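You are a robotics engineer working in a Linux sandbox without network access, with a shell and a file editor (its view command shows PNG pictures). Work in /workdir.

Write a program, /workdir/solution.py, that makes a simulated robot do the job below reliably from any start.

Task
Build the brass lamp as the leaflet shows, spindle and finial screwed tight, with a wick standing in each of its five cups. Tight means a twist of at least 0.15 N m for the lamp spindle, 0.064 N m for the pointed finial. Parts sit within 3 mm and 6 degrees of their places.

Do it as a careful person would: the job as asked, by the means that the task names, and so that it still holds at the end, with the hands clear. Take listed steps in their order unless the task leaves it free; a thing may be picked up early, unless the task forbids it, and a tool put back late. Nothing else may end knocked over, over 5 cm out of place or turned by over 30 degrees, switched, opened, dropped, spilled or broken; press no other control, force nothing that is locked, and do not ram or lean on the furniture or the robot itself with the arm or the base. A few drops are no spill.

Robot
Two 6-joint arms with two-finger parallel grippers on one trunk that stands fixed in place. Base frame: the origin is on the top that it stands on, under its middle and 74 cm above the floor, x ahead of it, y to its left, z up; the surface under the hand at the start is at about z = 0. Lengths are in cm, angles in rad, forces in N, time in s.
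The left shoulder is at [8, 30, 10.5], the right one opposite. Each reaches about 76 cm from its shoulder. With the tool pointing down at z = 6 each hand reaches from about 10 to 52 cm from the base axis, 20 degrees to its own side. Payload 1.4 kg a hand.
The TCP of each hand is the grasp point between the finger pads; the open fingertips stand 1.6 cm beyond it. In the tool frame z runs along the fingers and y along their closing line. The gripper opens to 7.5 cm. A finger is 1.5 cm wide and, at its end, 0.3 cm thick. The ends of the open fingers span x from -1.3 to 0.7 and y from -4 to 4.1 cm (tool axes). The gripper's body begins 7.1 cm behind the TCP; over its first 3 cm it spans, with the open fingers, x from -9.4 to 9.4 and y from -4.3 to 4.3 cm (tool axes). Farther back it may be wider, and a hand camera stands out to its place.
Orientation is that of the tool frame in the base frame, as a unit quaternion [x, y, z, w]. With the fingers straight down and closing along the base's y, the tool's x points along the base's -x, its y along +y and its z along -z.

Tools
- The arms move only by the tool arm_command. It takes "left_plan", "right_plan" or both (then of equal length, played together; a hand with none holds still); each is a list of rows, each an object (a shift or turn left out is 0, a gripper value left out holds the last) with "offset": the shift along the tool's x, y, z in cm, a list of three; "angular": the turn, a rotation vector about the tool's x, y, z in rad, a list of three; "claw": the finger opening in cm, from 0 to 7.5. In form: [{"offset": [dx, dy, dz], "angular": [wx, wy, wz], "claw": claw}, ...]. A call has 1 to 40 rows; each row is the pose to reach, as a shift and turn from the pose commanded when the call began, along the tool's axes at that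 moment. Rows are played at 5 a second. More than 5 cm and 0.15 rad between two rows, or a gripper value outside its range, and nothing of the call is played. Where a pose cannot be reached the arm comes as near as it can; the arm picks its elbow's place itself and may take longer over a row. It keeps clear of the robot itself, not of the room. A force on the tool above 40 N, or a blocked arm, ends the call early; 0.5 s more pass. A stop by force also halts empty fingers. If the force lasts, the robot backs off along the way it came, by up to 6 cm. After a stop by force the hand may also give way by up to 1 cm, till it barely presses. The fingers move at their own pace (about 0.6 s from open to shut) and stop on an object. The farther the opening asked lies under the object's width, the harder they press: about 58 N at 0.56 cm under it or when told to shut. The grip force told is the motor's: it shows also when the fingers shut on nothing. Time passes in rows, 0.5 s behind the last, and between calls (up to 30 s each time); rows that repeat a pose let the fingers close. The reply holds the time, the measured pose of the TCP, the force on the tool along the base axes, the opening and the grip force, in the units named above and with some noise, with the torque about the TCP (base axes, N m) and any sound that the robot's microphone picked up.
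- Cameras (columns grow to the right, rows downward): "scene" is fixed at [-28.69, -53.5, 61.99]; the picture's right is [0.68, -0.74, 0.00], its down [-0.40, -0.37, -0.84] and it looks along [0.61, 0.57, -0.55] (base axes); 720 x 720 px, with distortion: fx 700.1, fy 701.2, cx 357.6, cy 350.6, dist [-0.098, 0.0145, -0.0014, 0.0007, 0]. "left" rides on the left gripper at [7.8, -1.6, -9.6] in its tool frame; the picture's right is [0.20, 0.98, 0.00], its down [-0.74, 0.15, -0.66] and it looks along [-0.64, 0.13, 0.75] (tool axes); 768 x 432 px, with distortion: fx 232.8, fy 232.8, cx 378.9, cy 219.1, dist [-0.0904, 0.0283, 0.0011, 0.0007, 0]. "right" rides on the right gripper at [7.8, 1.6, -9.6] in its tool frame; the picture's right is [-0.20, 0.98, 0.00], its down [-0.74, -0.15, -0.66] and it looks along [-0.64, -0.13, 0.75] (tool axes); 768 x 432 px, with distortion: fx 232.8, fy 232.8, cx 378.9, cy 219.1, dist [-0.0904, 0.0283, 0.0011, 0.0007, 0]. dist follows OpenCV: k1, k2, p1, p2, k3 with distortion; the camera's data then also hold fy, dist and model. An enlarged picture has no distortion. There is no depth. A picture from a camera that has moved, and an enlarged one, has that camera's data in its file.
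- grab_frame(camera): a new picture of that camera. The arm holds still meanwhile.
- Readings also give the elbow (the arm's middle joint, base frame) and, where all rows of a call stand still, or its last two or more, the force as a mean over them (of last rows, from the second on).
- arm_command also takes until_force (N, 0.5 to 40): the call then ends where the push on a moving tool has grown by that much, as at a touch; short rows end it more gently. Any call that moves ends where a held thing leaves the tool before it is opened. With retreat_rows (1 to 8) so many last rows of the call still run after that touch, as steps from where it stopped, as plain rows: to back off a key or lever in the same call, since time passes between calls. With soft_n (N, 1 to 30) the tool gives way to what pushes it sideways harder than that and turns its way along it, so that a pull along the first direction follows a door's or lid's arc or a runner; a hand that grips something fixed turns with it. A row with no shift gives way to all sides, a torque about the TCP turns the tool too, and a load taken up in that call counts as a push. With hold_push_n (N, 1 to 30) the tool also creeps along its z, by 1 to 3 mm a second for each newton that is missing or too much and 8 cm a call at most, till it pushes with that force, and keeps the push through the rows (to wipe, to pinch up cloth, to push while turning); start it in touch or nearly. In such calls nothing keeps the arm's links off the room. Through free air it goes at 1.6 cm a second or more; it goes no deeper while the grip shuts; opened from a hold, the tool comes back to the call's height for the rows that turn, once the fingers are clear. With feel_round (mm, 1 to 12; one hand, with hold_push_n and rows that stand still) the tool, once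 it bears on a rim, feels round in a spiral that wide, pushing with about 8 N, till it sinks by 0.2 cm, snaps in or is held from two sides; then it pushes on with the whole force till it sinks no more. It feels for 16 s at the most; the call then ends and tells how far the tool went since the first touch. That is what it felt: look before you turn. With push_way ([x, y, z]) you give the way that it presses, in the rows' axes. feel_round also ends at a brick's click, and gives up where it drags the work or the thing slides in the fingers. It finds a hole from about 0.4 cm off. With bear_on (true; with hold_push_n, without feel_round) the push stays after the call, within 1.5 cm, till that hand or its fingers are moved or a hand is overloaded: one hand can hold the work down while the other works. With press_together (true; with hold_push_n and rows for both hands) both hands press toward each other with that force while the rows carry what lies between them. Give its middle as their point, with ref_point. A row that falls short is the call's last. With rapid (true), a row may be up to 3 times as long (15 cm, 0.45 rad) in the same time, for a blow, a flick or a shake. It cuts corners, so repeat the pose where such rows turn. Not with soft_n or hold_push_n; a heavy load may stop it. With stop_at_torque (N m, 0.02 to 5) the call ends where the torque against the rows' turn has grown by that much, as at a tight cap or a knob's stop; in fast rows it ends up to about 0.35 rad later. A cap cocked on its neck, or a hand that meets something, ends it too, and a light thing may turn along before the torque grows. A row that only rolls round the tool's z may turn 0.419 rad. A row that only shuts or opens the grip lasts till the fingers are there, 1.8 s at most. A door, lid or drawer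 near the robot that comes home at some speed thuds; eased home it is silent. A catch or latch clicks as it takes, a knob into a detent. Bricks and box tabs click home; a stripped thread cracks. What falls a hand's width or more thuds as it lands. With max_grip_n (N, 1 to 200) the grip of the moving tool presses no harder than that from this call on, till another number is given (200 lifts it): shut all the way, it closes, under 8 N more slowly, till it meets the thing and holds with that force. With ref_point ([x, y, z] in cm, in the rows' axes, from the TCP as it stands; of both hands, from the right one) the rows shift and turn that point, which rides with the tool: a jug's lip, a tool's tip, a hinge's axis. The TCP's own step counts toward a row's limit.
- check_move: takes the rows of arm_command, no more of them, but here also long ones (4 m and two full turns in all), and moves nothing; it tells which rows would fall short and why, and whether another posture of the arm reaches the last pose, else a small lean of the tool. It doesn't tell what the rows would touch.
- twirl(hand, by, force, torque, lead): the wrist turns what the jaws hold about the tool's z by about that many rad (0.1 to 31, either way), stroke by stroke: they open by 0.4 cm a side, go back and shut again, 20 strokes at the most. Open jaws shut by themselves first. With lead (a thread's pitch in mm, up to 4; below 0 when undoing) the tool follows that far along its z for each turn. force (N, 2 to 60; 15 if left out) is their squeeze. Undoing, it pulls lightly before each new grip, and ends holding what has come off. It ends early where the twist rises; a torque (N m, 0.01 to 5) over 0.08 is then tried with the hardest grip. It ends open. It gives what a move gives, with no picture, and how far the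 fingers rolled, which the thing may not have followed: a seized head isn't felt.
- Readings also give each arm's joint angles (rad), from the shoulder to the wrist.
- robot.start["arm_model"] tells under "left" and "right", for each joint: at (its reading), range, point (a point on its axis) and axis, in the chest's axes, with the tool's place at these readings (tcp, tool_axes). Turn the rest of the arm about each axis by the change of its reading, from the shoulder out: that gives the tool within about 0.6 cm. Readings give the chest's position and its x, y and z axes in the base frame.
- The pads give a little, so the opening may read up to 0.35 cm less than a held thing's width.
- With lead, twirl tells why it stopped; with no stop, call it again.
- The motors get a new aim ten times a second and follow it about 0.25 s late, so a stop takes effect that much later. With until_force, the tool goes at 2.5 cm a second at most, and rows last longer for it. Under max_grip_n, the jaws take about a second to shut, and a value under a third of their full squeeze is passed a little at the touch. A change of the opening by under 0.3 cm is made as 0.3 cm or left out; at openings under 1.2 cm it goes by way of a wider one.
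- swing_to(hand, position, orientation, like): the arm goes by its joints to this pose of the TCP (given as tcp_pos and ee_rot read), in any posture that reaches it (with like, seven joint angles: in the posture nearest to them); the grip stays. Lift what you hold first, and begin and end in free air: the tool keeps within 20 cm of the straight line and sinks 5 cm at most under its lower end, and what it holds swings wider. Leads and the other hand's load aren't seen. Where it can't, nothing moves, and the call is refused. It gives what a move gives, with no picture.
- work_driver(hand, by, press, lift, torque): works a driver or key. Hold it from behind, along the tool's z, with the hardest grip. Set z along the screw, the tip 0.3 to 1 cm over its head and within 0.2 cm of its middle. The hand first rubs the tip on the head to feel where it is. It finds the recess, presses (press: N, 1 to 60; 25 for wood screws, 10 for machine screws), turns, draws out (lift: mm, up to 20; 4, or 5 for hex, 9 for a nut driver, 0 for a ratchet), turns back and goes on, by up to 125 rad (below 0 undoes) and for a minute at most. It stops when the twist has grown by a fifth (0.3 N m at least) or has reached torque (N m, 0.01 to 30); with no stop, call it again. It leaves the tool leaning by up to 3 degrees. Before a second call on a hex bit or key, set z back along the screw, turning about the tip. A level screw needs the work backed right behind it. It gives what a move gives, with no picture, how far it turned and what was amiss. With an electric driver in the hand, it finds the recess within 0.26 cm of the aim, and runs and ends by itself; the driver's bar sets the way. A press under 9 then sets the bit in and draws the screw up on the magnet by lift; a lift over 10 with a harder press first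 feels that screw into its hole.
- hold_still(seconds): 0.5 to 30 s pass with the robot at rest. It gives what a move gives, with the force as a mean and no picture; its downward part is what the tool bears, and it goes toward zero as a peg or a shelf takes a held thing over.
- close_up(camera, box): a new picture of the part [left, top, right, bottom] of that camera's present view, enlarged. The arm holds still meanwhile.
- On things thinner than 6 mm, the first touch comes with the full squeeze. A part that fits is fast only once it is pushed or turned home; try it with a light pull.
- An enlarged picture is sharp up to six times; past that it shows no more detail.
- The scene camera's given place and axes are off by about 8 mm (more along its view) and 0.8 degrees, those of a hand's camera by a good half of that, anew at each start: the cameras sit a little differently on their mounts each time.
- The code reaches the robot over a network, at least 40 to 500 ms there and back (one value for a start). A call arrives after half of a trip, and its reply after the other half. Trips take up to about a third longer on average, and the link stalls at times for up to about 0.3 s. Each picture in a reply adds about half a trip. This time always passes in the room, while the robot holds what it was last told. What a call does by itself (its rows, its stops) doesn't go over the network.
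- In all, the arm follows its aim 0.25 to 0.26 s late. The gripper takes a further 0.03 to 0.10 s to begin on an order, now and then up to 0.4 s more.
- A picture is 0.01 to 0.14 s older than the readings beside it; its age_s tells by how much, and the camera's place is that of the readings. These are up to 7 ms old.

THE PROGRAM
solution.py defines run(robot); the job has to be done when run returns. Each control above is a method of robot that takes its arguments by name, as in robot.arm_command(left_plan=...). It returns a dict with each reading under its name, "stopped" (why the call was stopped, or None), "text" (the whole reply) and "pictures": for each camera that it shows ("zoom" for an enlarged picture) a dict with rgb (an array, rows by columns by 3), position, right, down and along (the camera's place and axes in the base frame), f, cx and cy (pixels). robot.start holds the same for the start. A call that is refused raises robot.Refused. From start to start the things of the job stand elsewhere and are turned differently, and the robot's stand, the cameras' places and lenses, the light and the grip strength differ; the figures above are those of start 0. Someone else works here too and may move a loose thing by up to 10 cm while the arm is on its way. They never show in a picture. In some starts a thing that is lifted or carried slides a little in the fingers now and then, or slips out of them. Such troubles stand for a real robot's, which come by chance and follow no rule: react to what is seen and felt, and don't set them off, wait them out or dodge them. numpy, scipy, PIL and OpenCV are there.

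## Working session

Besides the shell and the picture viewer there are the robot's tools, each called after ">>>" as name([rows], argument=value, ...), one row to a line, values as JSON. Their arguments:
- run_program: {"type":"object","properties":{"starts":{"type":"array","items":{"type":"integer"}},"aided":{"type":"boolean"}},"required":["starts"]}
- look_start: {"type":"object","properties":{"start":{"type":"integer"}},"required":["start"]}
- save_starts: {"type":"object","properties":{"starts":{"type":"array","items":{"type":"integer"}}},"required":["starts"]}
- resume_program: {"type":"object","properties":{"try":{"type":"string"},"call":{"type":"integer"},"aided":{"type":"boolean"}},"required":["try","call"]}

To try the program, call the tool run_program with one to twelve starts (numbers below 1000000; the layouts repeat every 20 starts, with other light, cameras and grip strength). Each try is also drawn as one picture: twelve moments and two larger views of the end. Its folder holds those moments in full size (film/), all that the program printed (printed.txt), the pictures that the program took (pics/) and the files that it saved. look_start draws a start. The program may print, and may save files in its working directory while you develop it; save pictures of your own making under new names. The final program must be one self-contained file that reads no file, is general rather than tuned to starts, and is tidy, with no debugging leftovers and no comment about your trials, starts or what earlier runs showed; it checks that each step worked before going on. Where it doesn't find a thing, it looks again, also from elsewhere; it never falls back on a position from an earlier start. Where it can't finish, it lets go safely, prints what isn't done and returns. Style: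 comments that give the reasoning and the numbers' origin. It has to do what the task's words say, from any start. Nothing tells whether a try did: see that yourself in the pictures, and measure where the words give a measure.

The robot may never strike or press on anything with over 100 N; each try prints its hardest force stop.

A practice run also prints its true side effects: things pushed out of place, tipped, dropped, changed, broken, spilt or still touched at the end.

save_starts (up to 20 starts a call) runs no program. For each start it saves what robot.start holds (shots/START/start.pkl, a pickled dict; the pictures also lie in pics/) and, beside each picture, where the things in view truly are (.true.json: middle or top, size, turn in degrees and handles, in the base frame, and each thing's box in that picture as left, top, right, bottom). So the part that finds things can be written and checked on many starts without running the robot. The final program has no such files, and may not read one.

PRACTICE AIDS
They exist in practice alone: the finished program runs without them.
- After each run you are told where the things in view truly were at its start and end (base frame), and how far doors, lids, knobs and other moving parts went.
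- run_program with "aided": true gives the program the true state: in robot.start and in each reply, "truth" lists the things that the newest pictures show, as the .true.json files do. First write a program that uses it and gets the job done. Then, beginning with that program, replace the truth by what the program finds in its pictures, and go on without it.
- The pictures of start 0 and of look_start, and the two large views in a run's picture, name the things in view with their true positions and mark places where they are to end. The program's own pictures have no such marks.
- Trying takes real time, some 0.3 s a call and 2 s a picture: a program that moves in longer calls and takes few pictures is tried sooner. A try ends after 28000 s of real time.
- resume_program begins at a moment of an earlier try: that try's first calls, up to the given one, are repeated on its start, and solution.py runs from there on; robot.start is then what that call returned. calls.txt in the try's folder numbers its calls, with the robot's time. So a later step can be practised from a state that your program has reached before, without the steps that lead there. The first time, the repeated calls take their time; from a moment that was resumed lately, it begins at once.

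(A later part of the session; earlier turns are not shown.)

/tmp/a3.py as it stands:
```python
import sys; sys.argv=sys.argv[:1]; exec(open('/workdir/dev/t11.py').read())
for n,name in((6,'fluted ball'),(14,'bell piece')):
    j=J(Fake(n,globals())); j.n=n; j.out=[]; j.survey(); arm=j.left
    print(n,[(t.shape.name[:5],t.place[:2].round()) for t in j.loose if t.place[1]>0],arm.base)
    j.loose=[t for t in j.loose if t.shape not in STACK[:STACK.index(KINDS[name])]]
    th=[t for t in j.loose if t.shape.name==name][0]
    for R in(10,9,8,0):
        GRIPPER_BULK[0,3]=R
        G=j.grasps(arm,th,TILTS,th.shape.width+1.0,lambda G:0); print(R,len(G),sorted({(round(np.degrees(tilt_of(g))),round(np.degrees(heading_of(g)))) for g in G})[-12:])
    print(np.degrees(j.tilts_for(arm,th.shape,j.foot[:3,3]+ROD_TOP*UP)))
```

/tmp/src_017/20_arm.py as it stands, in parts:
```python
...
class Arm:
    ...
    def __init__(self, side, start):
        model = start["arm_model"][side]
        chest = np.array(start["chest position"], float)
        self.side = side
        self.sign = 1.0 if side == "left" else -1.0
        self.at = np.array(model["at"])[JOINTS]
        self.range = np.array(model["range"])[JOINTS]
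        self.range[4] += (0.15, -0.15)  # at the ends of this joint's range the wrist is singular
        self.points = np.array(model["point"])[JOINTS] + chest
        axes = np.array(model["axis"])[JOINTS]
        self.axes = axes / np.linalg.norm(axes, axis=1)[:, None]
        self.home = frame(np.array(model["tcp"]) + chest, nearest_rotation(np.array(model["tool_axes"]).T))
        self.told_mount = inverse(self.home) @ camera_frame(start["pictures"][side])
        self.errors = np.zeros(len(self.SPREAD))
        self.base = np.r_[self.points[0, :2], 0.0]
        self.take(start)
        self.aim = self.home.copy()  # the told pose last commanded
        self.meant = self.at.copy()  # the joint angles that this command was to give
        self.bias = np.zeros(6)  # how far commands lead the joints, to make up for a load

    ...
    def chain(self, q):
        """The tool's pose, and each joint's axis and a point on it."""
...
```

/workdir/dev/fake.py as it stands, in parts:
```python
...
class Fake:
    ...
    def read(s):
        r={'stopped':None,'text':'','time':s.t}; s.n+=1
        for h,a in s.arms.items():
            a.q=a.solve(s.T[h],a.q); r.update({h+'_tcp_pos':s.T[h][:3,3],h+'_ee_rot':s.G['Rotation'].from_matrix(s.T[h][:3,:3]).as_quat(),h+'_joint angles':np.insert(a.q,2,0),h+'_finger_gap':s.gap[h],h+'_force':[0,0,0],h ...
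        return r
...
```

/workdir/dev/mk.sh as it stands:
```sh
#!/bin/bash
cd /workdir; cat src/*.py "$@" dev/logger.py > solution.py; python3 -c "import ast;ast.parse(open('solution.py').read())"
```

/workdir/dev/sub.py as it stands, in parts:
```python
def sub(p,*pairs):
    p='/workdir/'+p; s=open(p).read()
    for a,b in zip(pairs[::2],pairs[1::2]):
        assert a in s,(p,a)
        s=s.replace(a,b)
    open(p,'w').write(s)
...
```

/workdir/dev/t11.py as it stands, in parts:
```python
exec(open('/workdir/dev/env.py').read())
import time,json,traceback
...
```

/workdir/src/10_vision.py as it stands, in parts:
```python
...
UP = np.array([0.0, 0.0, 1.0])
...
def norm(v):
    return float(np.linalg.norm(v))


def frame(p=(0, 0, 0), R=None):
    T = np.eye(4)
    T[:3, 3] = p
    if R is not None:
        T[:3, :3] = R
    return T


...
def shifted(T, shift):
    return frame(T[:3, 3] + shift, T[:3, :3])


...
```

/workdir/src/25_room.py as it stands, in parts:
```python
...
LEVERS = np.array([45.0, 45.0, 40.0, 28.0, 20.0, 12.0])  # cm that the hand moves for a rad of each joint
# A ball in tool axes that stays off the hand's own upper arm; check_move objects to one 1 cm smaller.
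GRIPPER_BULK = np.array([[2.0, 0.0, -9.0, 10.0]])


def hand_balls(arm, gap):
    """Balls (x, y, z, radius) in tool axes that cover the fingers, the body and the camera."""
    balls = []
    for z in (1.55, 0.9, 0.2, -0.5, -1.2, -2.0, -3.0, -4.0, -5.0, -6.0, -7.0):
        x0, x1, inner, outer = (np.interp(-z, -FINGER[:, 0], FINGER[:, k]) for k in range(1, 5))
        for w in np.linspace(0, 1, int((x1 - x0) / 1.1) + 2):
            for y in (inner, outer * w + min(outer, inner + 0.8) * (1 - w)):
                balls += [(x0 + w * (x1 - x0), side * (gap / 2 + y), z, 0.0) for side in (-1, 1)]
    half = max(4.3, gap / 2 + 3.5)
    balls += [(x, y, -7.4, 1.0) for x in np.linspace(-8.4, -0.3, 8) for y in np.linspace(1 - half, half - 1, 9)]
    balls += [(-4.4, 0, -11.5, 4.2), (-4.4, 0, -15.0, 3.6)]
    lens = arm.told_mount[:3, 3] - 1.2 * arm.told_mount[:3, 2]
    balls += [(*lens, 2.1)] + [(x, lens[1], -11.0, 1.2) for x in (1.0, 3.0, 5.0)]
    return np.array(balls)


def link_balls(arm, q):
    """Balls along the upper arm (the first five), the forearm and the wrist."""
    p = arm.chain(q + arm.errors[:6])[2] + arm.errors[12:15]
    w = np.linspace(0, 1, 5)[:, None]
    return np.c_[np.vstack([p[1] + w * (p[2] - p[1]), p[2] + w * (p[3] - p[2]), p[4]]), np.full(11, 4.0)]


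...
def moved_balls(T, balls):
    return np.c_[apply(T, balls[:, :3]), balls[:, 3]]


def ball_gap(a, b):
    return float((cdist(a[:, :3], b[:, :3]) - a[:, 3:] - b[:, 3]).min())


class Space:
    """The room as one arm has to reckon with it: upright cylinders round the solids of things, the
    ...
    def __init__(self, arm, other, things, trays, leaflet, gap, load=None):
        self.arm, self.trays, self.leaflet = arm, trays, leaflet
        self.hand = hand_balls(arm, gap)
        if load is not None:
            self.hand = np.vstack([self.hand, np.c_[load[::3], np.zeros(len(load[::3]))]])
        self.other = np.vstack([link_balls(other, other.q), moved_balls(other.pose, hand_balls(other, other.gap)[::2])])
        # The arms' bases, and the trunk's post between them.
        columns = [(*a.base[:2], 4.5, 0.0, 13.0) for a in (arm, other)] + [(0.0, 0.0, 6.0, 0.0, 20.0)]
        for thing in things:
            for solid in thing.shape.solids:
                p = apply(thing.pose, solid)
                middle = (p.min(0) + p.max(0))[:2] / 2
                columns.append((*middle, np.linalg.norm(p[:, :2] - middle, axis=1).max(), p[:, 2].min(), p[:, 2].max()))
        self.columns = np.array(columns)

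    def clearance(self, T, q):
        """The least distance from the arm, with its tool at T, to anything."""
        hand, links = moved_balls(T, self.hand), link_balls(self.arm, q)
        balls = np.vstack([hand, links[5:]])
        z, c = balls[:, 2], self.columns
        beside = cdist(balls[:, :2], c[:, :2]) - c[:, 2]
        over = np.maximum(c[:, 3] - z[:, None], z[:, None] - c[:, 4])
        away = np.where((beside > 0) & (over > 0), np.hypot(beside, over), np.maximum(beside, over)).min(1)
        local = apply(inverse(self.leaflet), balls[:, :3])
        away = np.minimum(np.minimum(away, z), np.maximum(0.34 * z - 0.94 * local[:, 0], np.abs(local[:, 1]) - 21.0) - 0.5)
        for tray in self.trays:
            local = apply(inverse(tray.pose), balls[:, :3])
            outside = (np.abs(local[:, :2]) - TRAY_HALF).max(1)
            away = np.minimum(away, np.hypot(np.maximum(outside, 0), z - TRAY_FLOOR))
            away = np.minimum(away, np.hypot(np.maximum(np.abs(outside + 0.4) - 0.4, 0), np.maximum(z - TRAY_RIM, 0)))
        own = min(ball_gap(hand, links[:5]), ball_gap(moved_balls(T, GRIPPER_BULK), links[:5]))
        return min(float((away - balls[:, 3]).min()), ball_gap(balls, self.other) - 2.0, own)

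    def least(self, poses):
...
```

```bash
cd /workdir; python3 - <<'EOF'
import sys; sys.path.insert(0,'/workdir/dev')
from sub import sub,cut
sub('src/25_room.py',
"""        own = min(ball_gap(hand, links[:5]), ball_gap(moved_balls(T, GRIPPER_BULK), links[:5]))
        return min(float((away - balls[:, 3]).min()), ball_gap(balls, self.other) - 2.0, own)
""","""        return min(float((away - balls[:, 3]).min()), ball_gap(balls, self.other) - 2.0, ball_gap(hand, links[:5]))
""",
"""# A ball in tool axes that stays off the hand's own upper arm; check_move objects to one 1 cm smaller.
GRIPPER_BULK = np.array([[2.0, 0.0, -9.0, 10.0]])
""","",
"""    balls += [(*lens, 2.1)] + [""","""    balls += [(*lens, 2.1), (9.0, lens[1], -7.5, 0.5)] + [""",
'''    """Balls along the upper arm (the first five), the forearm and the wrist."""''','''    """Balls along the upper arm (the first five, from the shoulder on), the forearm and the wrist."""''',
"p[4]]), np.full(11, 4.0)]","p[4]]), [5.6] + [4.0] * 10]")
sub('src/20_arm.py',"        self.points = np.array(model","        self.range[2, 1] = 2.68  # with the elbow folded farther the wrist can meet the shoulder\n        self.points = np.array(model")
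EOF
cat > /tmp/a5.py <<'EOF'
exec(open('/tmp/a1.py').read().split('def feats')[0])
M=[]
for h,Q,r in S:
    if r:
        a=A[h]; q=Q[r[0]-1]; sp=Space(a,A['left' if h=='right' else 'right'],[],[],frame([99,0,0]),7.5); T=shifted(a.chain(q)[0],0*UP)
        hand,L=moved_balls(T,sp.hand),link_balls(a,q); b=np.vstack([hand,L[5:]]); tr=(np.hypot(np.maximum(np.linalg.norm(b[:,:2],axis=1)-6,0),np.maximum(b[:,2]-20,0))-b[:,3]).min()
        if q[2]<2.63: M.append([min(ball_gap(hand,L[:5]),tr),r[2],*q])
M=np.array(M); np.set_printoptions(precision=2); print(np.percentile(M[:,0],[5,50,90,99,100])); print(M[np.argsort(-M[:,0])[:8]])
EOF
python3 /tmp/a5.py; sed -i 's/for R in(10,9,8,0):/for R in(0,):/; /GRIPPER_BULK/d' /tmp/a3.py; python3 /tmp/a3.py;  python3 dev/t11.py 6 14 | cut -c1-600
```

```text
Counter({"the arm would meet the robot's body": 373, None: 327})
[-2.23 -1.53 -1.03  0.65  1.49]
[[ 1.49  0.7   1.21 -0.46  2.42  1.16  1.51  0.41]
 [ 1.14  1.1   1.74 -0.49  2.38  1.16  1.59  0.53]
 [ 0.78  0.6   1.27 -0.27  2.43  1.06  1.64 -0.56]
 [ 0.73  0.4   1.61 -0.41  2.51  0.94  1.73 -0.62]
 [ 0.59  0.5   1.74 -0.51  2.58  0.94  2.13  1.36]
 [ 0.41  0.3   1.43 -0.51  2.54  0.95  1.82  1.08]
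 [ 0.26  0.7   1.45 -0.12  2.41  1.07  1.5   0.25]
 [ 0.16  0.6   1.09 -0.35  2.54  0.97  1.62 -0.77]]
6 [('drip ', array([29., 32.])), ('bell ', array([20., 16.])), ('vase ', array([32., 17.])), ('flute', array([18., 32.])), ('wide ', array([19., 24.])), ('lotus', array([27., 22.]))] [ 6.   29.99  0.  ]
0 48 [(-14, 58), (-14, 70), (-10, -50), (-10, 46), (-10, 58), (-10, 70), (-6, 46), (-6, 58), (-2, 46), (-2, 58), (2, 46), (6, 46)]
[26. 30. 34. 38. 42. 46.]
14 [('drip ', array([29., 42.])), ('bell ', array([19., 28.])), ('vase ', array([31., 27.])), ('flute', array([19., 44.])), ('wide ', array([19., 36.])), ('lotus', array([27., 32.]))] [ 6.01 30.    0.  ]
0 169 [(22, -106), (22, -94), (22, 74), (22, 86), (26, -106), (26, -94), (26, 74), (26, 86), (30, -94), (30, 74), (34, -94), (34, 74)]
[26. 30. 34. 38. 42. 46.]
6 32s sim 772 W drip -44/46 (4.4) bell -92/46 (1.8) W vase -26/34 (2.1) REARRANGE fluted ball flut 33/-22 put [26. 34.] W flut 34/29 (0.2) REARRANGE wide ring wide -24/-22 put [26. 30.] wide -46/34 (0.2) lotu -9/34 (0.2) W five -37/34 (0.2) W lamp -29/46 sweep t38 126 W poin -22/42 sweep t46 114 ghee 6/25 >r63 ghee -43/34 >r70 ghee -120/34 >r70 REARRANGE ghee wick ghee -15/-22 put [ 26. -27.] ghee -27/34 >r53 REARRANGE ghee wick ghee -39/-22 put [ 25. -35.] ghee -50/34 >r65
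14 31s sim 681 W drip 26/38 (5.3) bell -106/25 (3.7) vase -7/34 (2.1) flut -1/34 (0.1) REARRANGE wide ring wide 23/-18 put [23. 40.] W wide 54/29 (0.1) lotu 30/34 (0.1) W five 47/42 (0.1) W lamp 66/46 sweep t54 120 W poin 37/46 sweep t54 103 W ghee -67/34 >l-26 W ghee 21/46 >r63 W ghee 2/42 >r65 ghee -7/34 >r55 ghee -32/34 >r63
```

```bash
cd /workdir; sed -i 's/\[5\.6\] + \[4\.0\]/[5.2] + [4.0]/; s/(0.0, 0.0, 6.0, 0.0, 20.0)/(0.0, 0.0, 7.0, 0.0, 20.0)/' src/25_room.py; export OMP_NUM_THREADS=1; python3 dev/t11.py 6 14 8 | cut -c1-500; cat dev/t14.py; dev/mk.sh; python3 -m pyflakes solution.py 2>&1 | head; rm -rf /tmp/src_020; cp -r src /tmp/src_020; df -h /workdir | tail -1
```

```text
6 29s sim 746 W drip -44/46 (4.4) bell -92/46 (1.8) W vase -26/34 (2.1) REARRANGE fluted ball flut 33/-22 put [26. 34.] W flut 34/29 (0.2) wide 71/25 (0.2) lotu -9/34 (0.2) W five -37/34 (0.2) W lamp -29/46 sweep t38 108 poin -22/42 sweep t46 114 ghee 18/25 >r63 ghee -43/34 >r70 ghee -120/34 >r70 REARRANGE ghee wick ghee -3/-22 put [ 26. -27.] ghee -27/34 >r53 REARRANGE ghee wick ghee -39/-22 put [ 25. -35.] ghee -50/34 >r65
14 31s sim 656 W drip 26/38 (5.3) bell 73/34 (3.1) vase -7/34 (2.1) flut -1/34 (0.1) W wide 119/25 (0.1) lotu 30/34 (0.1) W five 47/42 (0.1) W lamp 66/46 sweep t54 120 poin 37/46 sweep t54 103 W ghee -67/34 >l-26 W ghee 21/46 >r63 W ghee 2/42 >r65 ghee -7/34 >r55 ghee -32/34 >r63
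8 32s sim 650 W drip -6/46 (4.4) bell -67/46 (1.6) vase -10/34 (2.1) W flut 34/34 (0.2) wide -31/34 (0.2) lotu 1/34 (0.2) W five -4/42 (0.2) W lamp 65/42 sweep t54 120 W poin 10/46 sweep t54 103 W ghee -64/34 >l-28 W ghee -11/46 >r47 ghee -22/42 >r44 ghee -23/34 >r55 ghee -37/34 >r47
exec(open('/workdir/dev/t10.py').read().split("if __name__")[0])
Survey.note=lambda *a:None
for n in sys.argv[1:]:
    t=time.time(); r,b,V,H=prep(n); b.adjust(V,(5,4,3)); print(n,'%.0fs'%(time.time()-t),len(b.loose),compare(b,r.truth),flush=True)
python3.13: No module named pyflakes
/dev/vda        252G  2.9G   79G   4% /
```

>>> run_program(starts=[28,29,30,31,32,33,34,35,36,37,38,46], aided=true)

```text
start 28: the simulator could not run this start; take another

start 29: the program ran to its end; ended at 1743 s after 855 calls; force stops 0; side effects: none; picture: runs/020_start29/film.png
truly, at the start (base frame, cm): lamp foot middle [29.8, 6.8, 9.2], turned -92.0 degrees; drip dish middle [34.0, 37.6, 1.2], turned -88.0 degrees; bell piece middle [24.5, 22.8, 1.5], turned -88.0 degrees; vase piece middle [36.5, 22.7, 2.0], turned -88.0 degrees; fluted ball middle [23.2, 38.8, 1.4], turned -88.0 degrees; wide ring middle [24.0, 30.8, 1.0], turned -88.0 degrees; lotus piece middle [31.8, 27.9, 1.5], turned -88.0 degrees; five-cup oil dish middle [32.7, -27.6, 1.1], turned -98.0 degrees; ghee wick middle [24.3, -10.5, 1.9], turned 82.0 degrees; ghee wick middle [23.6, -15.4, 1.9], turned 82.0 degrees; ghee wick middle [22.9, -20.4, 1.9], turned 82.0 degrees; ghee wick middle [22.2, -25.3, 1.9], turned 82.0 degrees; ghee wick middle [21.5, -30.3, 1.9], turned 82.0 degrees; lamp spindle middle [37.6, -13.8, 2.6], turned 82.0 degrees; pointed finial middle [31.2, -12.9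, 2.4], turned 82.0 degrees; red tray middle [30.2, 31.0, 0.6], turned -88.0 degrees
truly, at the end (base frame, cm): lamp foot middle [29.8, 6.8, 9.2], turned -92.0 degrees; drip dish middle [29.7, 6.8, 4.0], turned -138.0 degrees; bell piece middle [29.8, 6.8, 5.9], turned -63.0 degrees; vase piece middle [29.8, 6.8, 8.6], turned -120.0 degrees; fluted ball middle [29.8, 6.8, 11.2], turned -116.0 degrees; wide ring middle [29.8, 6.8, 12.8], turned -90.0 degrees; lotus piece middle [29.8, 6.8, 14.5], turned -136.0 degrees; five-cup oil dish middle [30.2, 7.1, 16.3], turned -42.0 degrees; ghee wick middle [33.1, 10.7, 17.8], turned 113.0 degrees; ghee wick middle [27.3, 11.1, 17.8], turned 122.0 degrees; ghee wick middle [34.5, 4.5, 17.8], turned 151.0 degrees; ghee wick middle [24.8, 5.6, 17.8], turned -173.0 degrees; ghee wick middle [29.1, 1.5, 17.8], turned -163.0 degrees; lamp spindle middle [29.8, 6.8, 19.1], turned 85.0 degrees; pointed finial middle [29.8, 6.8, 22.4], turned 111.0 degrees; red tray middle [30.2, 31.0, 0.6], turned -88.0 degrees
206 427s BLOCKED vase piece
725 1553s BLOCKED ghee wick
851 1732s DONE
calls 855 sim 1743 real 4108 cpu 186

start 30: the program ran to its end; ended at 2192 s after 929 calls; force stops 1, the hardest at 42 N; side effects: none; picture: runs/020_start30/film.png
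truly, at the start (base frame, cm): lamp foot middle [34.9, 11.9, 9.2], turned -6.0 degrees; drip dish middle [35.5, 41.9, 1.2], turned -90.0 degrees; bell piece middle [25.5, 27.5, 1.5], turned -90.0 degrees; vase piece middle [37.5, 27.0, 2.0], turned -90.0 degrees; fluted ball middle [24.7, 43.5, 1.4], turned -90.0 degrees; wide ring middle [25.3, 35.5, 1.0], turned -90.0 degrees; lotus piece middle [33.0, 32.3, 1.5], turned -90.0 degrees; five-cup oil dish middle [34.2, -19.4, 1.1], turned -95.0 degrees; ghee wick middle [24.9, -2.8, 1.9], turned 85.0 degrees; ghee wick middle [24.4, -7.8, 1.9], turned 85.0 degrees; ghee wick middle [24.0, -12.7, 1.9], turned 85.0 degrees; ghee wick middle [23.6, -17.7, 1.9], turned 85.0 degrees; ghee wick middle [23.2, -22.7, 1.9], turned 85.0 degrees; lamp spindle middle [38.4, -5.4, 2.6], turned 85.0 degrees; pointed finial middle [31.9, -4.9, 2.4], turned 85.0 degrees; red tray middle [31.5, 35.5, 0.6], turned -90.0 degrees
truly, at the end (base frame, cm): lamp foot middle [28.8, 7.0, 9.2], turned 10.0 degrees; drip dish middle [28.8, 7.1, 4.0], turned -170.0 degrees; bell piece middle [28.8, 7.0, 5.9], turned -78.0 degrees; vase piece middle [28.8, 7.1, 8.6], turned -128.0 degrees; fluted ball middle [28.8, 7.0, 11.2], turned 168.0 degrees; wide ring middle [28.8, 7.0, 12.8], turned -98.0 degrees; lotus piece middle [28.8, 7.0, 14.5], turned -133.0 degrees; five-cup oil dish middle [29.2, 7.4, 16.3], turned -49.0 degrees; ghee wick middle [32.6, 10.6, 17.8], turned 1.0 degrees; ghee wick middle [26.7, 11.9, 17.8], turned 81.0 degrees; ghee wick middle [33.2, 4.3, 17.8], turned 93.0 degrees; ghee wick middle [23.6, 6.6, 17.8], turned 127.0 degrees; ghee wick middle [27.7, 2.1, 17.8], turned 166.0 degrees; lamp spindle middle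 [28.8, 7.0, 19.1], turned 101.0 degrees; pointed finial middle [28.8, 7.0, 22.4], turned 112.0 degrees; red tray middle [31.5, 35.5, 0.6], turned -90.0 degrees
95 244s STOP arm_command stopped in row 4 (right hand): the held thing left the tool; the commanded pose is now the
128 351s TROUBLE the lamp is not where it was
133 365s DOWN drip dish [15.93 -0.95  2.42] 46.00 0.24
150 400s FOUND drip dish [16.06 -2.34  0.98] 6.05
168 438s LAMP [28.3   6.63  0.  ] 0.81
443 976s BLOCKED lamp spindle
754 1877s STOP arm_command stopped in row 5 (left hand): the force on the tool passed its limit at 42 N (the readings
754 1877s TROUBLE stopped in row 5 (left hand): the force on the tool passed its limit at 42 N (the readings are from after the stop); the commanded p
925 2169s DONE
calls 929 sim 2191 real 4300 cpu 195

start 31: the simulator could not run this start; take another

start 32: the program ran to its end; ended at 1963 s after 919 calls; force stops 0; side effects: none; picture: runs/020_start32/film.png
truly, at the start (base frame, cm): lamp foot middle [32.4, 7.2, 9.2], turned 28.0 degrees; drip dish middle [35.5, 36.9, 1.2], turned -90.0 degrees; bell piece middle [25.5, 22.5, 1.5], turned -90.0 degrees; vase piece middle [37.5, 22.0, 2.0], turned -90.0 degrees; fluted ball middle [24.7, 38.5, 1.4], turned -90.0 degrees; wide ring middle [25.3, 30.5, 1.0], turned -90.0 degrees; lotus piece middle [33.0, 27.3, 1.5], turned -90.0 degrees; five-cup oil dish middle [34.6, -22.0, 1.1], turned -87.0 degrees; ghee wick middle [23.2, -6.7, 1.9], turned 93.0 degrees; ghee wick middle [23.4, -11.7, 1.9], turned 93.0 degrees; ghee wick middle [23.7, -16.7, 1.9], turned 93.0 degrees; ghee wick middle [23.9, -21.7, 1.9], turned 93.0 degrees; ghee wick middle [24.1, -26.7,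 1.9], turned 93.0 degrees; lamp spindle middle [37.0, -7.6, 2.6], turned 93.0 degrees; pointed finial middle [30.5, -7.9, 2.4], turned 93.0 degrees; red tray middle [31.5, 30.5, 0.6], turned -90.0 degrees
truly, at the end (base frame, cm): lamp foot middle [32.4, 7.2, 9.2], turned 28.0 degrees; drip dish middle [32.3, 7.2, 4.0], turned -135.0 degrees; bell piece middle [32.4, 7.2, 5.9], turned -61.0 degrees; vase piece middle [32.3, 7.2, 8.6], turned -120.0 degrees; fluted ball middle [32.4, 7.2, 11.2], turned -120.0 degrees; wide ring middle [32.4, 7.2, 12.8], turned -87.0 degrees; lotus piece middle [32.4, 7.2, 14.5], turned -122.0 degrees; five-cup oil dish middle [32.8, 7.5, 16.3], turned -52.0 degrees; ghee wick middle [36.4, 10.4, 17.8], turned 123.0 degrees; ghee wick middle [30.6, 12.1, 17.8], turned 138.0 degrees; ghee wick middle [36.6, 4.1, 17.8], turned 143.0 degrees; ghee wick middle [27.1, 7.0, 17.8], turned 163.0 degrees; ghee wick middle [30.9, 2.1, 17.8], turned -177.0 degrees; lamp spindle middle [32.4, 7.2, 19.1], turned 98.0 degrees; pointed finial middle [32.4, 7.2, 22.4], turned 136.0 degrees; red tray middle [31.5, 30.5, 0.6], turned -90.0 degrees
344 694s BLOCKED five-cup oil dish
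357 716s BLOCKED five-cup oil dish
370 738s BLOCKED five-cup oil dish
778 1747s BLOCKED ghee wick
858 1868s BLOCKED ghee wick
915 1943s DONE
calls 919 sim 1963 real 4383 cpu 191

start 33: the program ran to its end; ended at 1920 s after 854 calls; force stops 0; side effects: none; picture: runs/020_start33/film.png
truly, at the start (base frame, cm): lamp foot middle [27.8, 2.8, 9.2], turned 160.0 degrees; drip dish middle [35.3, 32.3, 1.2], turned -89.0 degrees; bell piece middle [25.5, 17.7, 1.5], turned -89.0 degrees; vase piece middle [37.5, 17.4, 2.0], turned -89.0 degrees; fluted ball middle [24.5, 33.7, 1.4], turned -89.0 degrees; wide ring middle [25.2, 25.7, 1.0], turned -89.0 degrees; lotus piece middle [32.9, 22.6, 1.5], turned -89.0 degrees; five-cup oil dish middle [33.7, -30.1, 1.1], turned -96.0 degrees; ghee wick middle [24.6, -13.3, 1.9], turned 84.0 degrees; ghee wick middle [24.1, -18.3, 1.9], turned 84.0 degrees; ghee wick middle [23.1, -28.2, 1.9], turned 84.0 degrees; ghee wick middle [22.6, -33.2, 1.9], turned 84.0 degrees; lamp spindle middle [38.1, -16.2, 2.6], turned 84.0 degrees; pointed finial middle [31.6, -15.5, 2.4], turned 84.0 degrees; red tray middle [31.4, 25.8, 0.6], turned -89.0 degrees; red tray middle [30.8, -24.0, 0.6], turned -96.0 degrees
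truly, at the end (base frame, cm): lamp foot middle [27.7, 2.9, 9.2], turned 160.0 degrees; drip dish middle [27.7, 2.9, 4.0], turned -146.0 degrees; bell piece middle [27.7, 2.8, 5.9], turned -60.0 degrees; vase piece middle [27.7, 2.9, 8.6], turned -122.0 degrees; fluted ball middle [27.7, 2.8, 11.2], turned -106.0 degrees; wide ring middle [27.8, 2.9, 12.8], turned -115.0 degrees; lotus piece middle [27.8, 2.8, 14.5], turned -129.0 degrees; five-cup oil dish middle [28.0, 3.2, 16.3], turned -42.0 degrees; ghee wick middle [31.1, 6.8, 17.8], turned 109.0 degrees; ghee wick middle [25.1, 7.2, 17.8], turned 109.0 degrees; ghee wick middle [32.3, 0.6, 17.8], turned 162.0 degrees; ghee wick middle [22.6, 1.8, 17.8], turned -160.0 degrees; ghee wick middle [27.1, -2.4, 17.8], turned -152.0 degrees; lamp spindle middle [27.7, 2.9, 19.1], turned 101.0 degrees; pointed finial middle [27.7, 2.9, 22.4], turned 134.0 degrees; red tray middle [31.4, 25.8, 0.6], turned -89.0 degrees
247 534s TROUBLE the wide ring is not where it should be
260 560s FOUND wide ring [23.69 20.44  1.01] 0.12
763 1769s BLOCKED ghee wick
850 1901s DONE
calls 854 sim 1920 real 4147 cpu 195

start 34: the program did not end by itself; ended at 157 s after 107 calls; force stops 0; side effects: none; picture: runs/020_start34/film.png
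truly, at the start (base frame, cm): lamp foot middle [30.3, 12.0, 9.2], turned 146.0 degrees; drip dish middle [29.4, 41.9, 1.2], turned -91.0 degrees; bell piece middle [19.3, 27.6, 1.5], turned -91.0 degrees; vase piece middle [31.2, 26.9, 2.0], turned -91.0 degrees; wide ring middle [19.2, 35.6, 1.0], turned -91.0 degrees; lotus piece middle [26.8, 32.3, 1.5], turned -91.0 degrees; five-cup oil dish middle [30.3, -19.2, 1.1], turned -91.0 degrees; ghee wick middle [20.0, -3.1, 1.9], turned 89.0 degrees; ghee wick middle [19.9, -8.1, 1.9], turned 89.0 degrees; ghee wick middle [19.8, -13.1, 1.9], turned 89.0 degrees; ghee wick middle [19.7, -18.1, 1.9], turned 89.0 degrees; ghee wick middle [19.5, -23.1, 1.9], turned 89.0 degrees; lamp spindle middle [33.7, -5.0, 2.6], turned 89.0 degrees; pointed finial middle [27.2, -4.8, 2.4], turned 89.0 degrees; red tray middle [25.4, 35.5, 0.6], turned -91.0 degrees; red tray middle [27.0, -13.3, 0.6], turned -91.0 degrees
truly, at the end (base frame, cm): lamp foot middle [30.3, 12.0, 9.2], turned 146.0 degrees; drip dish middle [29.4, 41.9, 1.2], turned -91.0 degrees; bell piece middle [19.3, 27.6, 1.5], turned -91.0 degrees; vase piece middle [31.2, 26.9, 2.0], turned -91.0 degrees; fluted ball middle [18.7, 43.6, 1.4], turned -91.0 degrees; wide ring middle [19.2, 35.6, 1.0], turned -91.0 degrees; lotus piece middle [26.8, 32.3, 1.5], turned -91.0 degrees; five-cup oil dish middle [30.3, -19.2, 1.1], turned -91.0 degrees; ghee wick middle [20.0, -3.1, 1.9], turned 89.0 degrees; ghee wick middle [19.9, -8.1, 1.9], turned 89.0 degrees; ghee wick middle [19.8, -13.1, 1.9], turned 89.0 degrees; ghee wick middle [19.7, -18.1, 1.9], turned 89.0 degrees; ghee wick middle [19.5, -23.1, 1.9], turned 89.0 degrees; lamp spindle middle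 [33.7, -5.0, 2.6], turned 89.0 degrees; pointed finial middle [27.2, -4.8, 2.4], turned 89.0 degrees; lamp leaflet middle [52.7, 7.8, 13.3], turned -90.0 degrees

start 35: the program ran to its end; ended at 2395 s after 1048 calls; force stops 0; side effects: none; picture: runs/020_start35/film.png
truly, at the start (base frame, cm): lamp foot middle [37.0, -3.4, 9.2], turned -95.0 degrees; drip dish middle [35.1, 27.0, 1.2], turned -91.0 degrees; bell piece middle [24.9, 12.7, 1.5], turned -91.0 degrees; vase piece middle [36.9, 12.0, 2.0], turned -91.0 degrees; fluted ball middle [24.4, 28.7, 1.4], turned -91.0 degrees; wide ring middle [24.8, 20.7, 1.0], turned -91.0 degrees; lotus piece middle [32.5, 17.4, 1.5], turned -91.0 degrees; five-cup oil dish middle [35.2, -36.0, 1.1], turned -86.0 degrees; ghee wick middle [23.5, -20.9, 1.9], turned 94.0 degrees; ghee wick middle [23.8, -25.9, 1.9], turned 94.0 degrees; ghee wick middle [24.2, -30.9, 1.9], turned 94.0 degrees; ghee wick middle [24.5, -35.8, 1.9], turned 94.0 degrees; ghee wick middle [24.8, -40.8, 1.9], turned 94.0 degrees; lamp spindle middle [37.3, -21.5, 2.6], turned 94.0 degrees; pointed finial middle [30.8, -21.9, 2.4], turned 94.0 degrees; red tray middle [31.3, -30.4, 0.6], turned -86.0 degrees
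truly, at the end (base frame, cm): lamp foot middle [37.0, -3.4, 9.2], turned -95.0 degrees; drip dish middle [36.9, -3.4, 4.0], turned -132.0 degrees; bell piece middle [37.0, -3.4, 5.9], turned -62.0 degrees; fluted ball middle [37.0, -3.4, 11.2], turned -89.0 degrees; wide ring middle [37.0, -3.3, 12.8], turned -161.0 degrees; lotus piece middle [37.0, -3.3, 14.5], turned -115.0 degrees; five-cup oil dish middle [37.3, -2.9, 16.3], turned -34.0 degrees; ghee wick middle [39.9, 0.9, 17.8], turned 124.0 degrees; ghee wick middle [42.0, -4.7, 17.8], turned -170.0 degrees; ghee wick middle [33.9, 0.8, 17.8], turned -167.0 degrees; ghee wick middle [37.1, -8.5, 17.8], turned -168.0 degrees; ghee wick middle [32.0, -5.2, 17.8], turned 180.0 degrees; lamp spindle middle [37.0, -3.4, 19.1], turned 141.0 degrees; pointed finial middle [37.0, -3.4, 22.4], turned 169.0 degrees; red tray middle [31.3, -30.4, 0.6], turned -86.0 degrees; red tray middle [31.0, 20.6, 0.6], turned -91.0 degrees
347 761s BLOCKED five-cup oil dish
360 784s BLOCKED five-cup oil dish
373 810s BLOCKED five-cup oil dish
386 834s BLOCKED five-cup oil dish
399 858s BLOCKED five-cup oil dish
401 862s TROUBLE the five-cup oil dish does not go into its place
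405 871s DOWN five-cup oil dish [ 33.74 -32.76   2.82] 34.00 0.24
422 905s FOUND five-cup oil dish [ 34.67 -32.73   1.04] 0.58
450 959s BLOCKED five-cup oil dish
463 982s BLOCKED five-cup oil dish
476 1006s BLOCKED five-cup oil dish
489 1030s BLOCKED five-cup oil dish
502 1055s BLOCKED five-cup oil dish
504 1059s TROUBLE the five-cup oil dish does not go into its place
508 1068s DOWN five-cup oil dish [ 33.67 -32.75   2.73] 34.00 0.46
525 1102s FOUND five-cup oil dish [ 34.59 -32.7    1.1 ] 0.32
888 2094s BLOCKED ghee wick
1044 2373s DONE
calls 1048 sim 2395 real 4591 cpu 212

start 36: the simulator could not run this start; take another

start 37: the simulator could not run this start; take another

start 38: the program did not end by itself; ended at 147 s after 97 calls; force stops 0; side effects: none; picture: runs/020_start38/film.png
truly, at the start (base frame, cm): lamp foot middle [23.7, 12.1, 9.2], turned 88.0 degrees; drip dish middle [35.8, 43.0, 1.2], turned -93.0 degrees; bell piece middle [25.0, 29.1, 1.5], turned -93.0 degrees; vase piece middle [36.9, 27.9, 2.0], turned -93.0 degrees; fluted ball middle [25.1, 45.1, 1.4], turned -93.0 degrees; wide ring middle [25.3, 37.1, 1.0], turned -93.0 degrees; lotus piece middle [32.8, 33.5, 1.5], turned -93.0 degrees; five-cup oil dish middle [34.3, -19.2, 1.1], turned -95.0 degrees; ghee wick middle [24.9, -2.6, 1.9], turned 85.0 degrees; ghee wick middle [24.5, -7.6, 1.9], turned 85.0 degrees; ghee wick middle [24.1, -12.6, 1.9], turned 85.0 degrees; ghee wick middle [23.7, -17.6, 1.9], turned 85.0 degrees; ghee wick middle [23.3, -22.6, 1.9], turned 85.0 degrees; lamp spindle middle [38.4, -5.2, 2.6], turned 85.0 degrees; pointed finial middle [31.9, -4.7, 2.4], turned 85.0 degrees; red tray middle [31.4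, 36.7, 0.6], turned -93.0 degrees
truly, at the end (base frame, cm): lamp foot middle [16.4, 14.6, 9.2], turned 89.0 degrees; drip dish middle [35.8, 43.0, 1.2], turned -93.0 degrees; bell piece middle [25.0, 29.1, 1.5], turned -93.0 degrees; vase piece middle [36.9, 27.9, 2.0], turned -93.0 degrees; fluted ball middle [25.1, 45.1, 1.4], turned -93.0 degrees; wide ring middle [25.3, 37.1, 1.0], turned -93.0 degrees; lotus piece middle [32.8, 33.5, 1.5], turned -93.0 degrees; five-cup oil dish middle [34.3, -19.2, 1.1], turned -95.0 degrees; ghee wick middle [24.9, -2.6, 1.9], turned 85.0 degrees; ghee wick middle [24.5, -7.6, 1.9], turned 85.0 degrees; ghee wick middle [24.1, -12.6, 1.9], turned 85.0 degrees; ghee wick middle [23.7, -17.6, 1.9], turned 85.0 degrees; ghee wick middle [23.3, -22.6, 1.9], turned 85.0 degrees; lamp spindle middle [38.4, -5.2, 2.6], turned 85.0 degrees; pointed finial middle [31.9, -4.7, 2.4], turned 85.0 degrees; red tray middle [31.2, -13.2, 0.6], turned -95.0 degrees

start 46: the program ran to its end; ended at 2080 s after 937 calls; force stops 0; side effects: none; picture: runs/020_start46/film.png
truly, at the start (base frame, cm): lamp foot middle [20.7, -3.1, 9.2], turned 57.0 degrees; drip dish middle [28.6, 31.5, 1.2], turned -85.0 degrees; bell piece middle [20.0, 16.1, 1.5], turned -85.0 degrees; vase piece middle [32.0, 16.8, 2.0], turned -85.0 degrees; fluted ball middle [17.7, 32.0, 1.4], turned -85.0 degrees; wide ring middle [19.1, 24.1, 1.0], turned -85.0 degrees; lotus piece middle [27.0, 21.6, 1.5], turned -85.0 degrees; five-cup oil dish middle [27.9, -35.1, 1.1], turned -96.0 degrees; ghee wick middle [17.9, -28.2, 1.9], turned 84.0 degrees; ghee wick middle [17.4, -33.1, 1.9], turned 84.0 degrees; ghee wick middle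 [16.8, -38.1, 1.9], turned 84.0 degrees; lamp spindle middle [32.5, -21.2, 2.6], turned 84.0 degrees; pointed finial middle [26.0, -20.5, 2.4], turned 84.0 degrees; red tray middle [25.1, -29.0, 0.6], turned -96.0 degrees; red tray middle [25.2, 24.7, 0.6], turned -85.0 degrees; lamp leaflet middle [51.4, 9.8, 13.3], turned -87.0 degrees
truly, at the end (base frame, cm): lamp foot middle [20.7, -3.0, 9.2], turned 56.0 degrees; drip dish middle [20.7, -3.1, 4.0], turned -107.0 degrees; bell piece middle [20.7, -3.0, 5.9], turned -57.0 degrees; vase piece middle [20.7, -3.0, 8.6], turned -125.0 degrees; fluted ball middle [20.7, -3.0, 11.2], turned -138.0 degrees; wide ring middle [20.7, -3.1, 12.8], turned 156.0 degrees; lotus piece middle [20.7, -3.1, 14.5], turned -142.0 degrees; five-cup oil dish middle [20.5, -2.6, 16.3], turned 19.0 degrees; ghee wick middle [24.8, -0.1, 17.8], turned 141.0 degrees; ghee wick middle [19.2, 1.9, 17.8], turned -137.0 degrees; ghee wick middle [15.5, -3.1, 17.8], turned -153.0 degrees; ghee wick middle [19.1, -8.2, 17.8], turned -154.0 degrees; ghee wick middle [24.9, -6.2, 17.8], turned 77.0 degrees; lamp spindle middle [20.7, -3.0, 19.1], turned 162.0 degrees; pointed finial middle [20.7, -3.0, 22.4], turned 174.0 degrees; red tray middle [25.1, -29.0, 0.6], turned -96.0 degrees
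209 460s REARRANGE fluted ball [18.03 31.94  1.4 ] 0.00
226 489s DOWN fluted ball [25.96 32.72  2.82] -22.00 1.76
243 521s FOUND fluted ball [25.8  32.83  1.49] 5.92
248 530s TROUBLE the fluted ball is not where it should be
261 554s FOUND fluted ball [31.35 24.81  1.43] 3.65
746 1745s BLOCKED ghee wick
793 1818s REARRANGE ghee wick [ 17.85 -28.38   1.9 ] 0.00
809 1848s DOWN ghee wick [ 26.24 -27.12   2.7 ] -22.00 1.05
826 1880s FOUND ghee wick [ 25.96 -27.17   1.98] 2.16
857 1934s REARRANGE ghee wick [ 17.27 -33.38   1.9 ] 0.00
873 1965s DOWN ghee wick [ 25.46 -35.99   2.83] -22.00 0.31
890 1997s FOUND ghee wick [ 25.22 -35.94   1.96] 0.52
933 2065s DONE
calls 937 sim 2080 real 4272 cpu 204
```

```bash
cd /workdir; for r in 34 38; do ls runs/020_start$r | grep -v fit_ | tr '\n' ' '; echo; tail -5 runs/020_start$r/printed.txt | cut -c1-300; tail -4 runs/020_start$r/notes.txt | cut -c1-200; tail -3 runs/020_start$r/calls.txt; done; ls runs | grep 020; free -m; dmesg 2>/dev/null | tail -5
```

```text
calls.txt film film.png notes.txt pics printed.txt solution.py 
36 36s spots [([28.6, 42.5], 4.8), ([29.1, -18.8], 4.1), ([18.2, 36.2], 2.3), ([18.2, 28.1], 2.0), ([26.5, 32.9], 1.8), ([30.6, 27.2], 1.4), ([32.8, -4.9], 1.1), ([17.8, 45.0], 0.9), ([26.2, -4.7], 0.
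105 154.2 s grab_frame
106 154.6 s close_up
107 157.0 s check_move
calls.txt film film.png notes.txt pics printed.txt solution.py 
36 40s spots [([36.5, 43.6], 4.8), ([34.9, -18.5], 4.2), ([25.8, 37.7], 2.5), ([25.5, 29.5], 2.0), ([34.3, 34.1], 1.7), ([38.2, 28.5], 1.6), ([26.0, 46.0], 1.3), ([39.6, -4.4], 1.1), ([40.9, -18.4], 1
95 145.9 s arm_command
96 146.1 s grab_frame
97 146.4 s close_up
020_start28
020_start29
020_start30
020_start31
020_start32
020_start33
020_start34
020_start35
020_start36
020_start37
020_start38
020_start46
               total        used        free      shared  buff/cache   available
Mem:            3984         300        3763          13          90        3684
Swap:              0           0           0
```

```bash
cd /workdir; grep -h "spiral\|BLOCKED" runs/020_start35/notes.txt | cut -c1-110 | head -40; echo; grep -h " wick \[" runs/020_start*/notes.txt | grep -v "hold\|place\|seated\|lamp\|FOUND\|DOWN\|REARR" | cut -c1-70 | awk '{$1="";$2="";printf "%s;",$0}'
```

```text
138 357s spiral [ 0.09 -0.08 -0.35] 1.03 [-0.9 -0.1 -2. ]
170 418s spiral [-0.04 -0.   -0.46] 1.21 [-1.6  1.5 -4. ]
204 484s spiral [-0.01 -0.04 -0.54] 1.46 [ 1.  -0.8  0.2]
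241 554s spiral [ 0.05 -0.06 -0.39] 0.87 [-1.9  1.6 -3.4]
275 621s spiral [-0.05  0.05 -0.59] 1.65 [-1.3  0.6 -2.8]
309 688s spiral [ 0.02  0.03 -0.45] 1.45 [-1.1  1.  -2.2]
347 761s spiral [0.55 0.34 0.  ] 0.30 [ 0.8 -0.3  1.3]
347 761s BLOCKED five-cup oil dish
360 784s spiral [ 0.44  0.29 -0.05] 0.38 [-0.7 -0.8  2.7]
360 784s BLOCKED five-cup oil dish
373 810s spiral [0.4  0.33 0.05] 0.27 [-0.8 -1.2  1.9]
373 810s BLOCKED five-cup oil dish
386 834s spiral [0.5  0.35 0.05] 0.29 [-0.8 -1.   3.8]
386 834s BLOCKED five-cup oil dish
399 858s spiral [0.47 0.48 0.05] 0.28 [-0.5  0.2  2.1]
399 858s BLOCKED five-cup oil dish
450 959s spiral [0.48 0.34 0.2 ] 0.07 [-2.4 -2.2  1.3]
450 959s BLOCKED five-cup oil dish
463 982s spiral [0.47 0.44 0.1 ] 0.39 [-0.9 -1.9 -1.6]
463 982s BLOCKED five-cup oil dish
476 1006s spiral [0.43 0.42 0.01] 0.11 [-2.4 -2.   1. ]
476 1006s BLOCKED five-cup oil dish
489 1030s spiral [0.43 0.36 0.01] 0.19 [-0.4  0.5  4.8]
489 1030s BLOCKED five-cup oil dish
502 1055s spiral [0.47 0.41 0.1 ] 0.23 [-0.1 -0.7  3.1]
502 1055s BLOCKED five-cup oil dish
556 1161s spiral [ 0.11 -0.02 -0.36] 1.22 [-2.  -3.  -4.8]
594 1242s spiral [ 0.05  0.05 -0.21] 1.00 [ 0.   0.  -0.2]
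740 1674s spiral [-0.01 -0.01 -0.3 ] 0.38 [-0.8 -1.   4.2]
888 2094s BLOCKED ghee wick

  grasp ghee wick [-66.66 34. ];  wick [-0.09 -0.09 -0.46] 0.59;  grasp ghee wick [ 5.3 38. ];  wick [ 0.08 0.02 -0.24] 0.50;  wick [ 0.05 -0.14 -0.44] 0.50;  grasp ghee wick [-16.68 34. ];  wick [-0.06 -0.16 -0.3 ] 0.45;  grasp ghee wick [-42.49 34. ];  wick [ 0.04 -0.08 -0.47] 0.53;  grasp ghee wick [-60.52 34. ];  wick [-0.11 -0.06 -0.29] 0.53;  grasp ghee wick [22.91 42. ];  grasp ghee wick [35.28 42. ];  wick [-0.01 0.03 -0.48] 0.61;  grasp ghee wick [50.64 42. ];  wick [-0. 0.07 -0.28] 0.51;  grasp ghee wick [43.99 34. ];  wick [ 0.04 0. -0.29] 0.49;  grasp ghee wick [22.89 30. ];  wick [ 0. 0. -0.58] 0.52;  grasp ghee wick [-25.57 34. ];  wick [ 0.08 0.21 -0.37] 0.48;  grasp ghee wick [-64.58 34. ];  wick [-0.04 0.01 -0.52] 0.51;  grasp ghee wick [-2.14 46. ];  wick [-0.01 0.2 -0.36] 0.63;  wick [ 0.01 0.05 -0.48] 0.61;  grasp ghee wick [ 0.44 38. ];  wick [ 0.01 -0.01 -0.42] 0.47;  grasp ghee wick [-11.49 34. ];  wick [ 0.2 0.14 -0.16] 0.41;  wick [-0.09 0.02 -0.34] 0.43;  grasp ghee wick [-37.97 34. ];  wick [ 0.02 -0.05 -0.5 ] 0.60;  grasp ghee wick [-66.98 34. ];  wick [-0. 0.05 -0.52] 0.64;  grasp ghee wick [21.75 30. ];  wick [-0.03 -0.14 -0.36] 0.50;  grasp ghee wick [-26.28 34. ];  wick [ 0.16 0.1 -0.14] 0.48;  wick [-0.02 -0.02 -0.41] 0.47;  grasp ghee wick [-53.52 34. ];  wick [ 0.08 0.01 -0.5 ] 0.48;  grasp ghee wick [-70.61 34. ];  wick [ 0.09 -0.02 -0.37] 0.58;  grasp ghee wick [-71.01 34. ];  wick [ 0.22 -0.18 -0.16] 0.64;  wick [-0. 0.02 -0.51] 0.62;  grasp ghee wick [-35.51 34. ];  wick [ 0.16 0.06 -0.45] 0.53;  grasp ghee wick [-51.45 34. ];  wick [ 0.04 -0.03 -0.51] 0.57;  grasp ghee wick [-66.4 34. ];  wick [ 0.05 -0.04 -0.47] 0.60;  grasp ghee wick [-42.7 30.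 ];  wick [-0.07 0.01 -0.49] 0.51;  grasp ghee wick [-6.33 34. ];  wick [ 0.04 -0.09 -0.47] 0.53;  grasp ghee wick [-55.96 34. ];  wick [ 0.13 0.26 -0.25] 0.56;  wick [ 0.09 0.08 -0.45] 0.55;  grasp ghee wick [57.91 26. ];  wick [-0.14 -0.07 -0.48] 0.43;  grasp ghee wick [-16.21 -22. ];  grasp ghee wick [-27.83 34. ];  wick [ 0.03 0.08 -0.35] 0.42;  grasp ghee wick [-40.69 -22. ];  grasp ghee wick [-41.18 30. ];  wick [-0.02 0. -0.28] 0.44;
```

```bash
cd /workdir; ls; wc -l src/*.py; ls runs | tail -30; df -h . | tail -1; free -m
```

```text
dev
pics
runs
shots
solution.py
src
start0
    11 src/00_head.py
   311 src/10_vision.py
   116 src/15_parts.py
   135 src/20_arm.py
   147 src/25_room.py
   189 src/30_motion.py
    85 src/40_bench.py
   333 src/50_survey.py
   248 src/60_work.py
   120 src/65_lamp.py
   361 src/70_job.py
  2056 total
014_start18
014_start4
014_start6
015_start0
015_start10
015_start13
015_start3
016_start3
017_start20
017_start21
017_start22
017_start23
017_start24
017_start25
017_start26
017_start27
018_start27
019_start0
020_start28
020_start29
020_start30
020_start31
020_start32
020_start33
020_start34
020_start35
020_start36
020_start37
020_start38
020_start46
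/dev/vda        252G  4.0G   78G   5% /
               total        used        free      shared  buff/cache   available
Mem:            3984         304        3759          13          89        3680
Swap:              0           0           0
```

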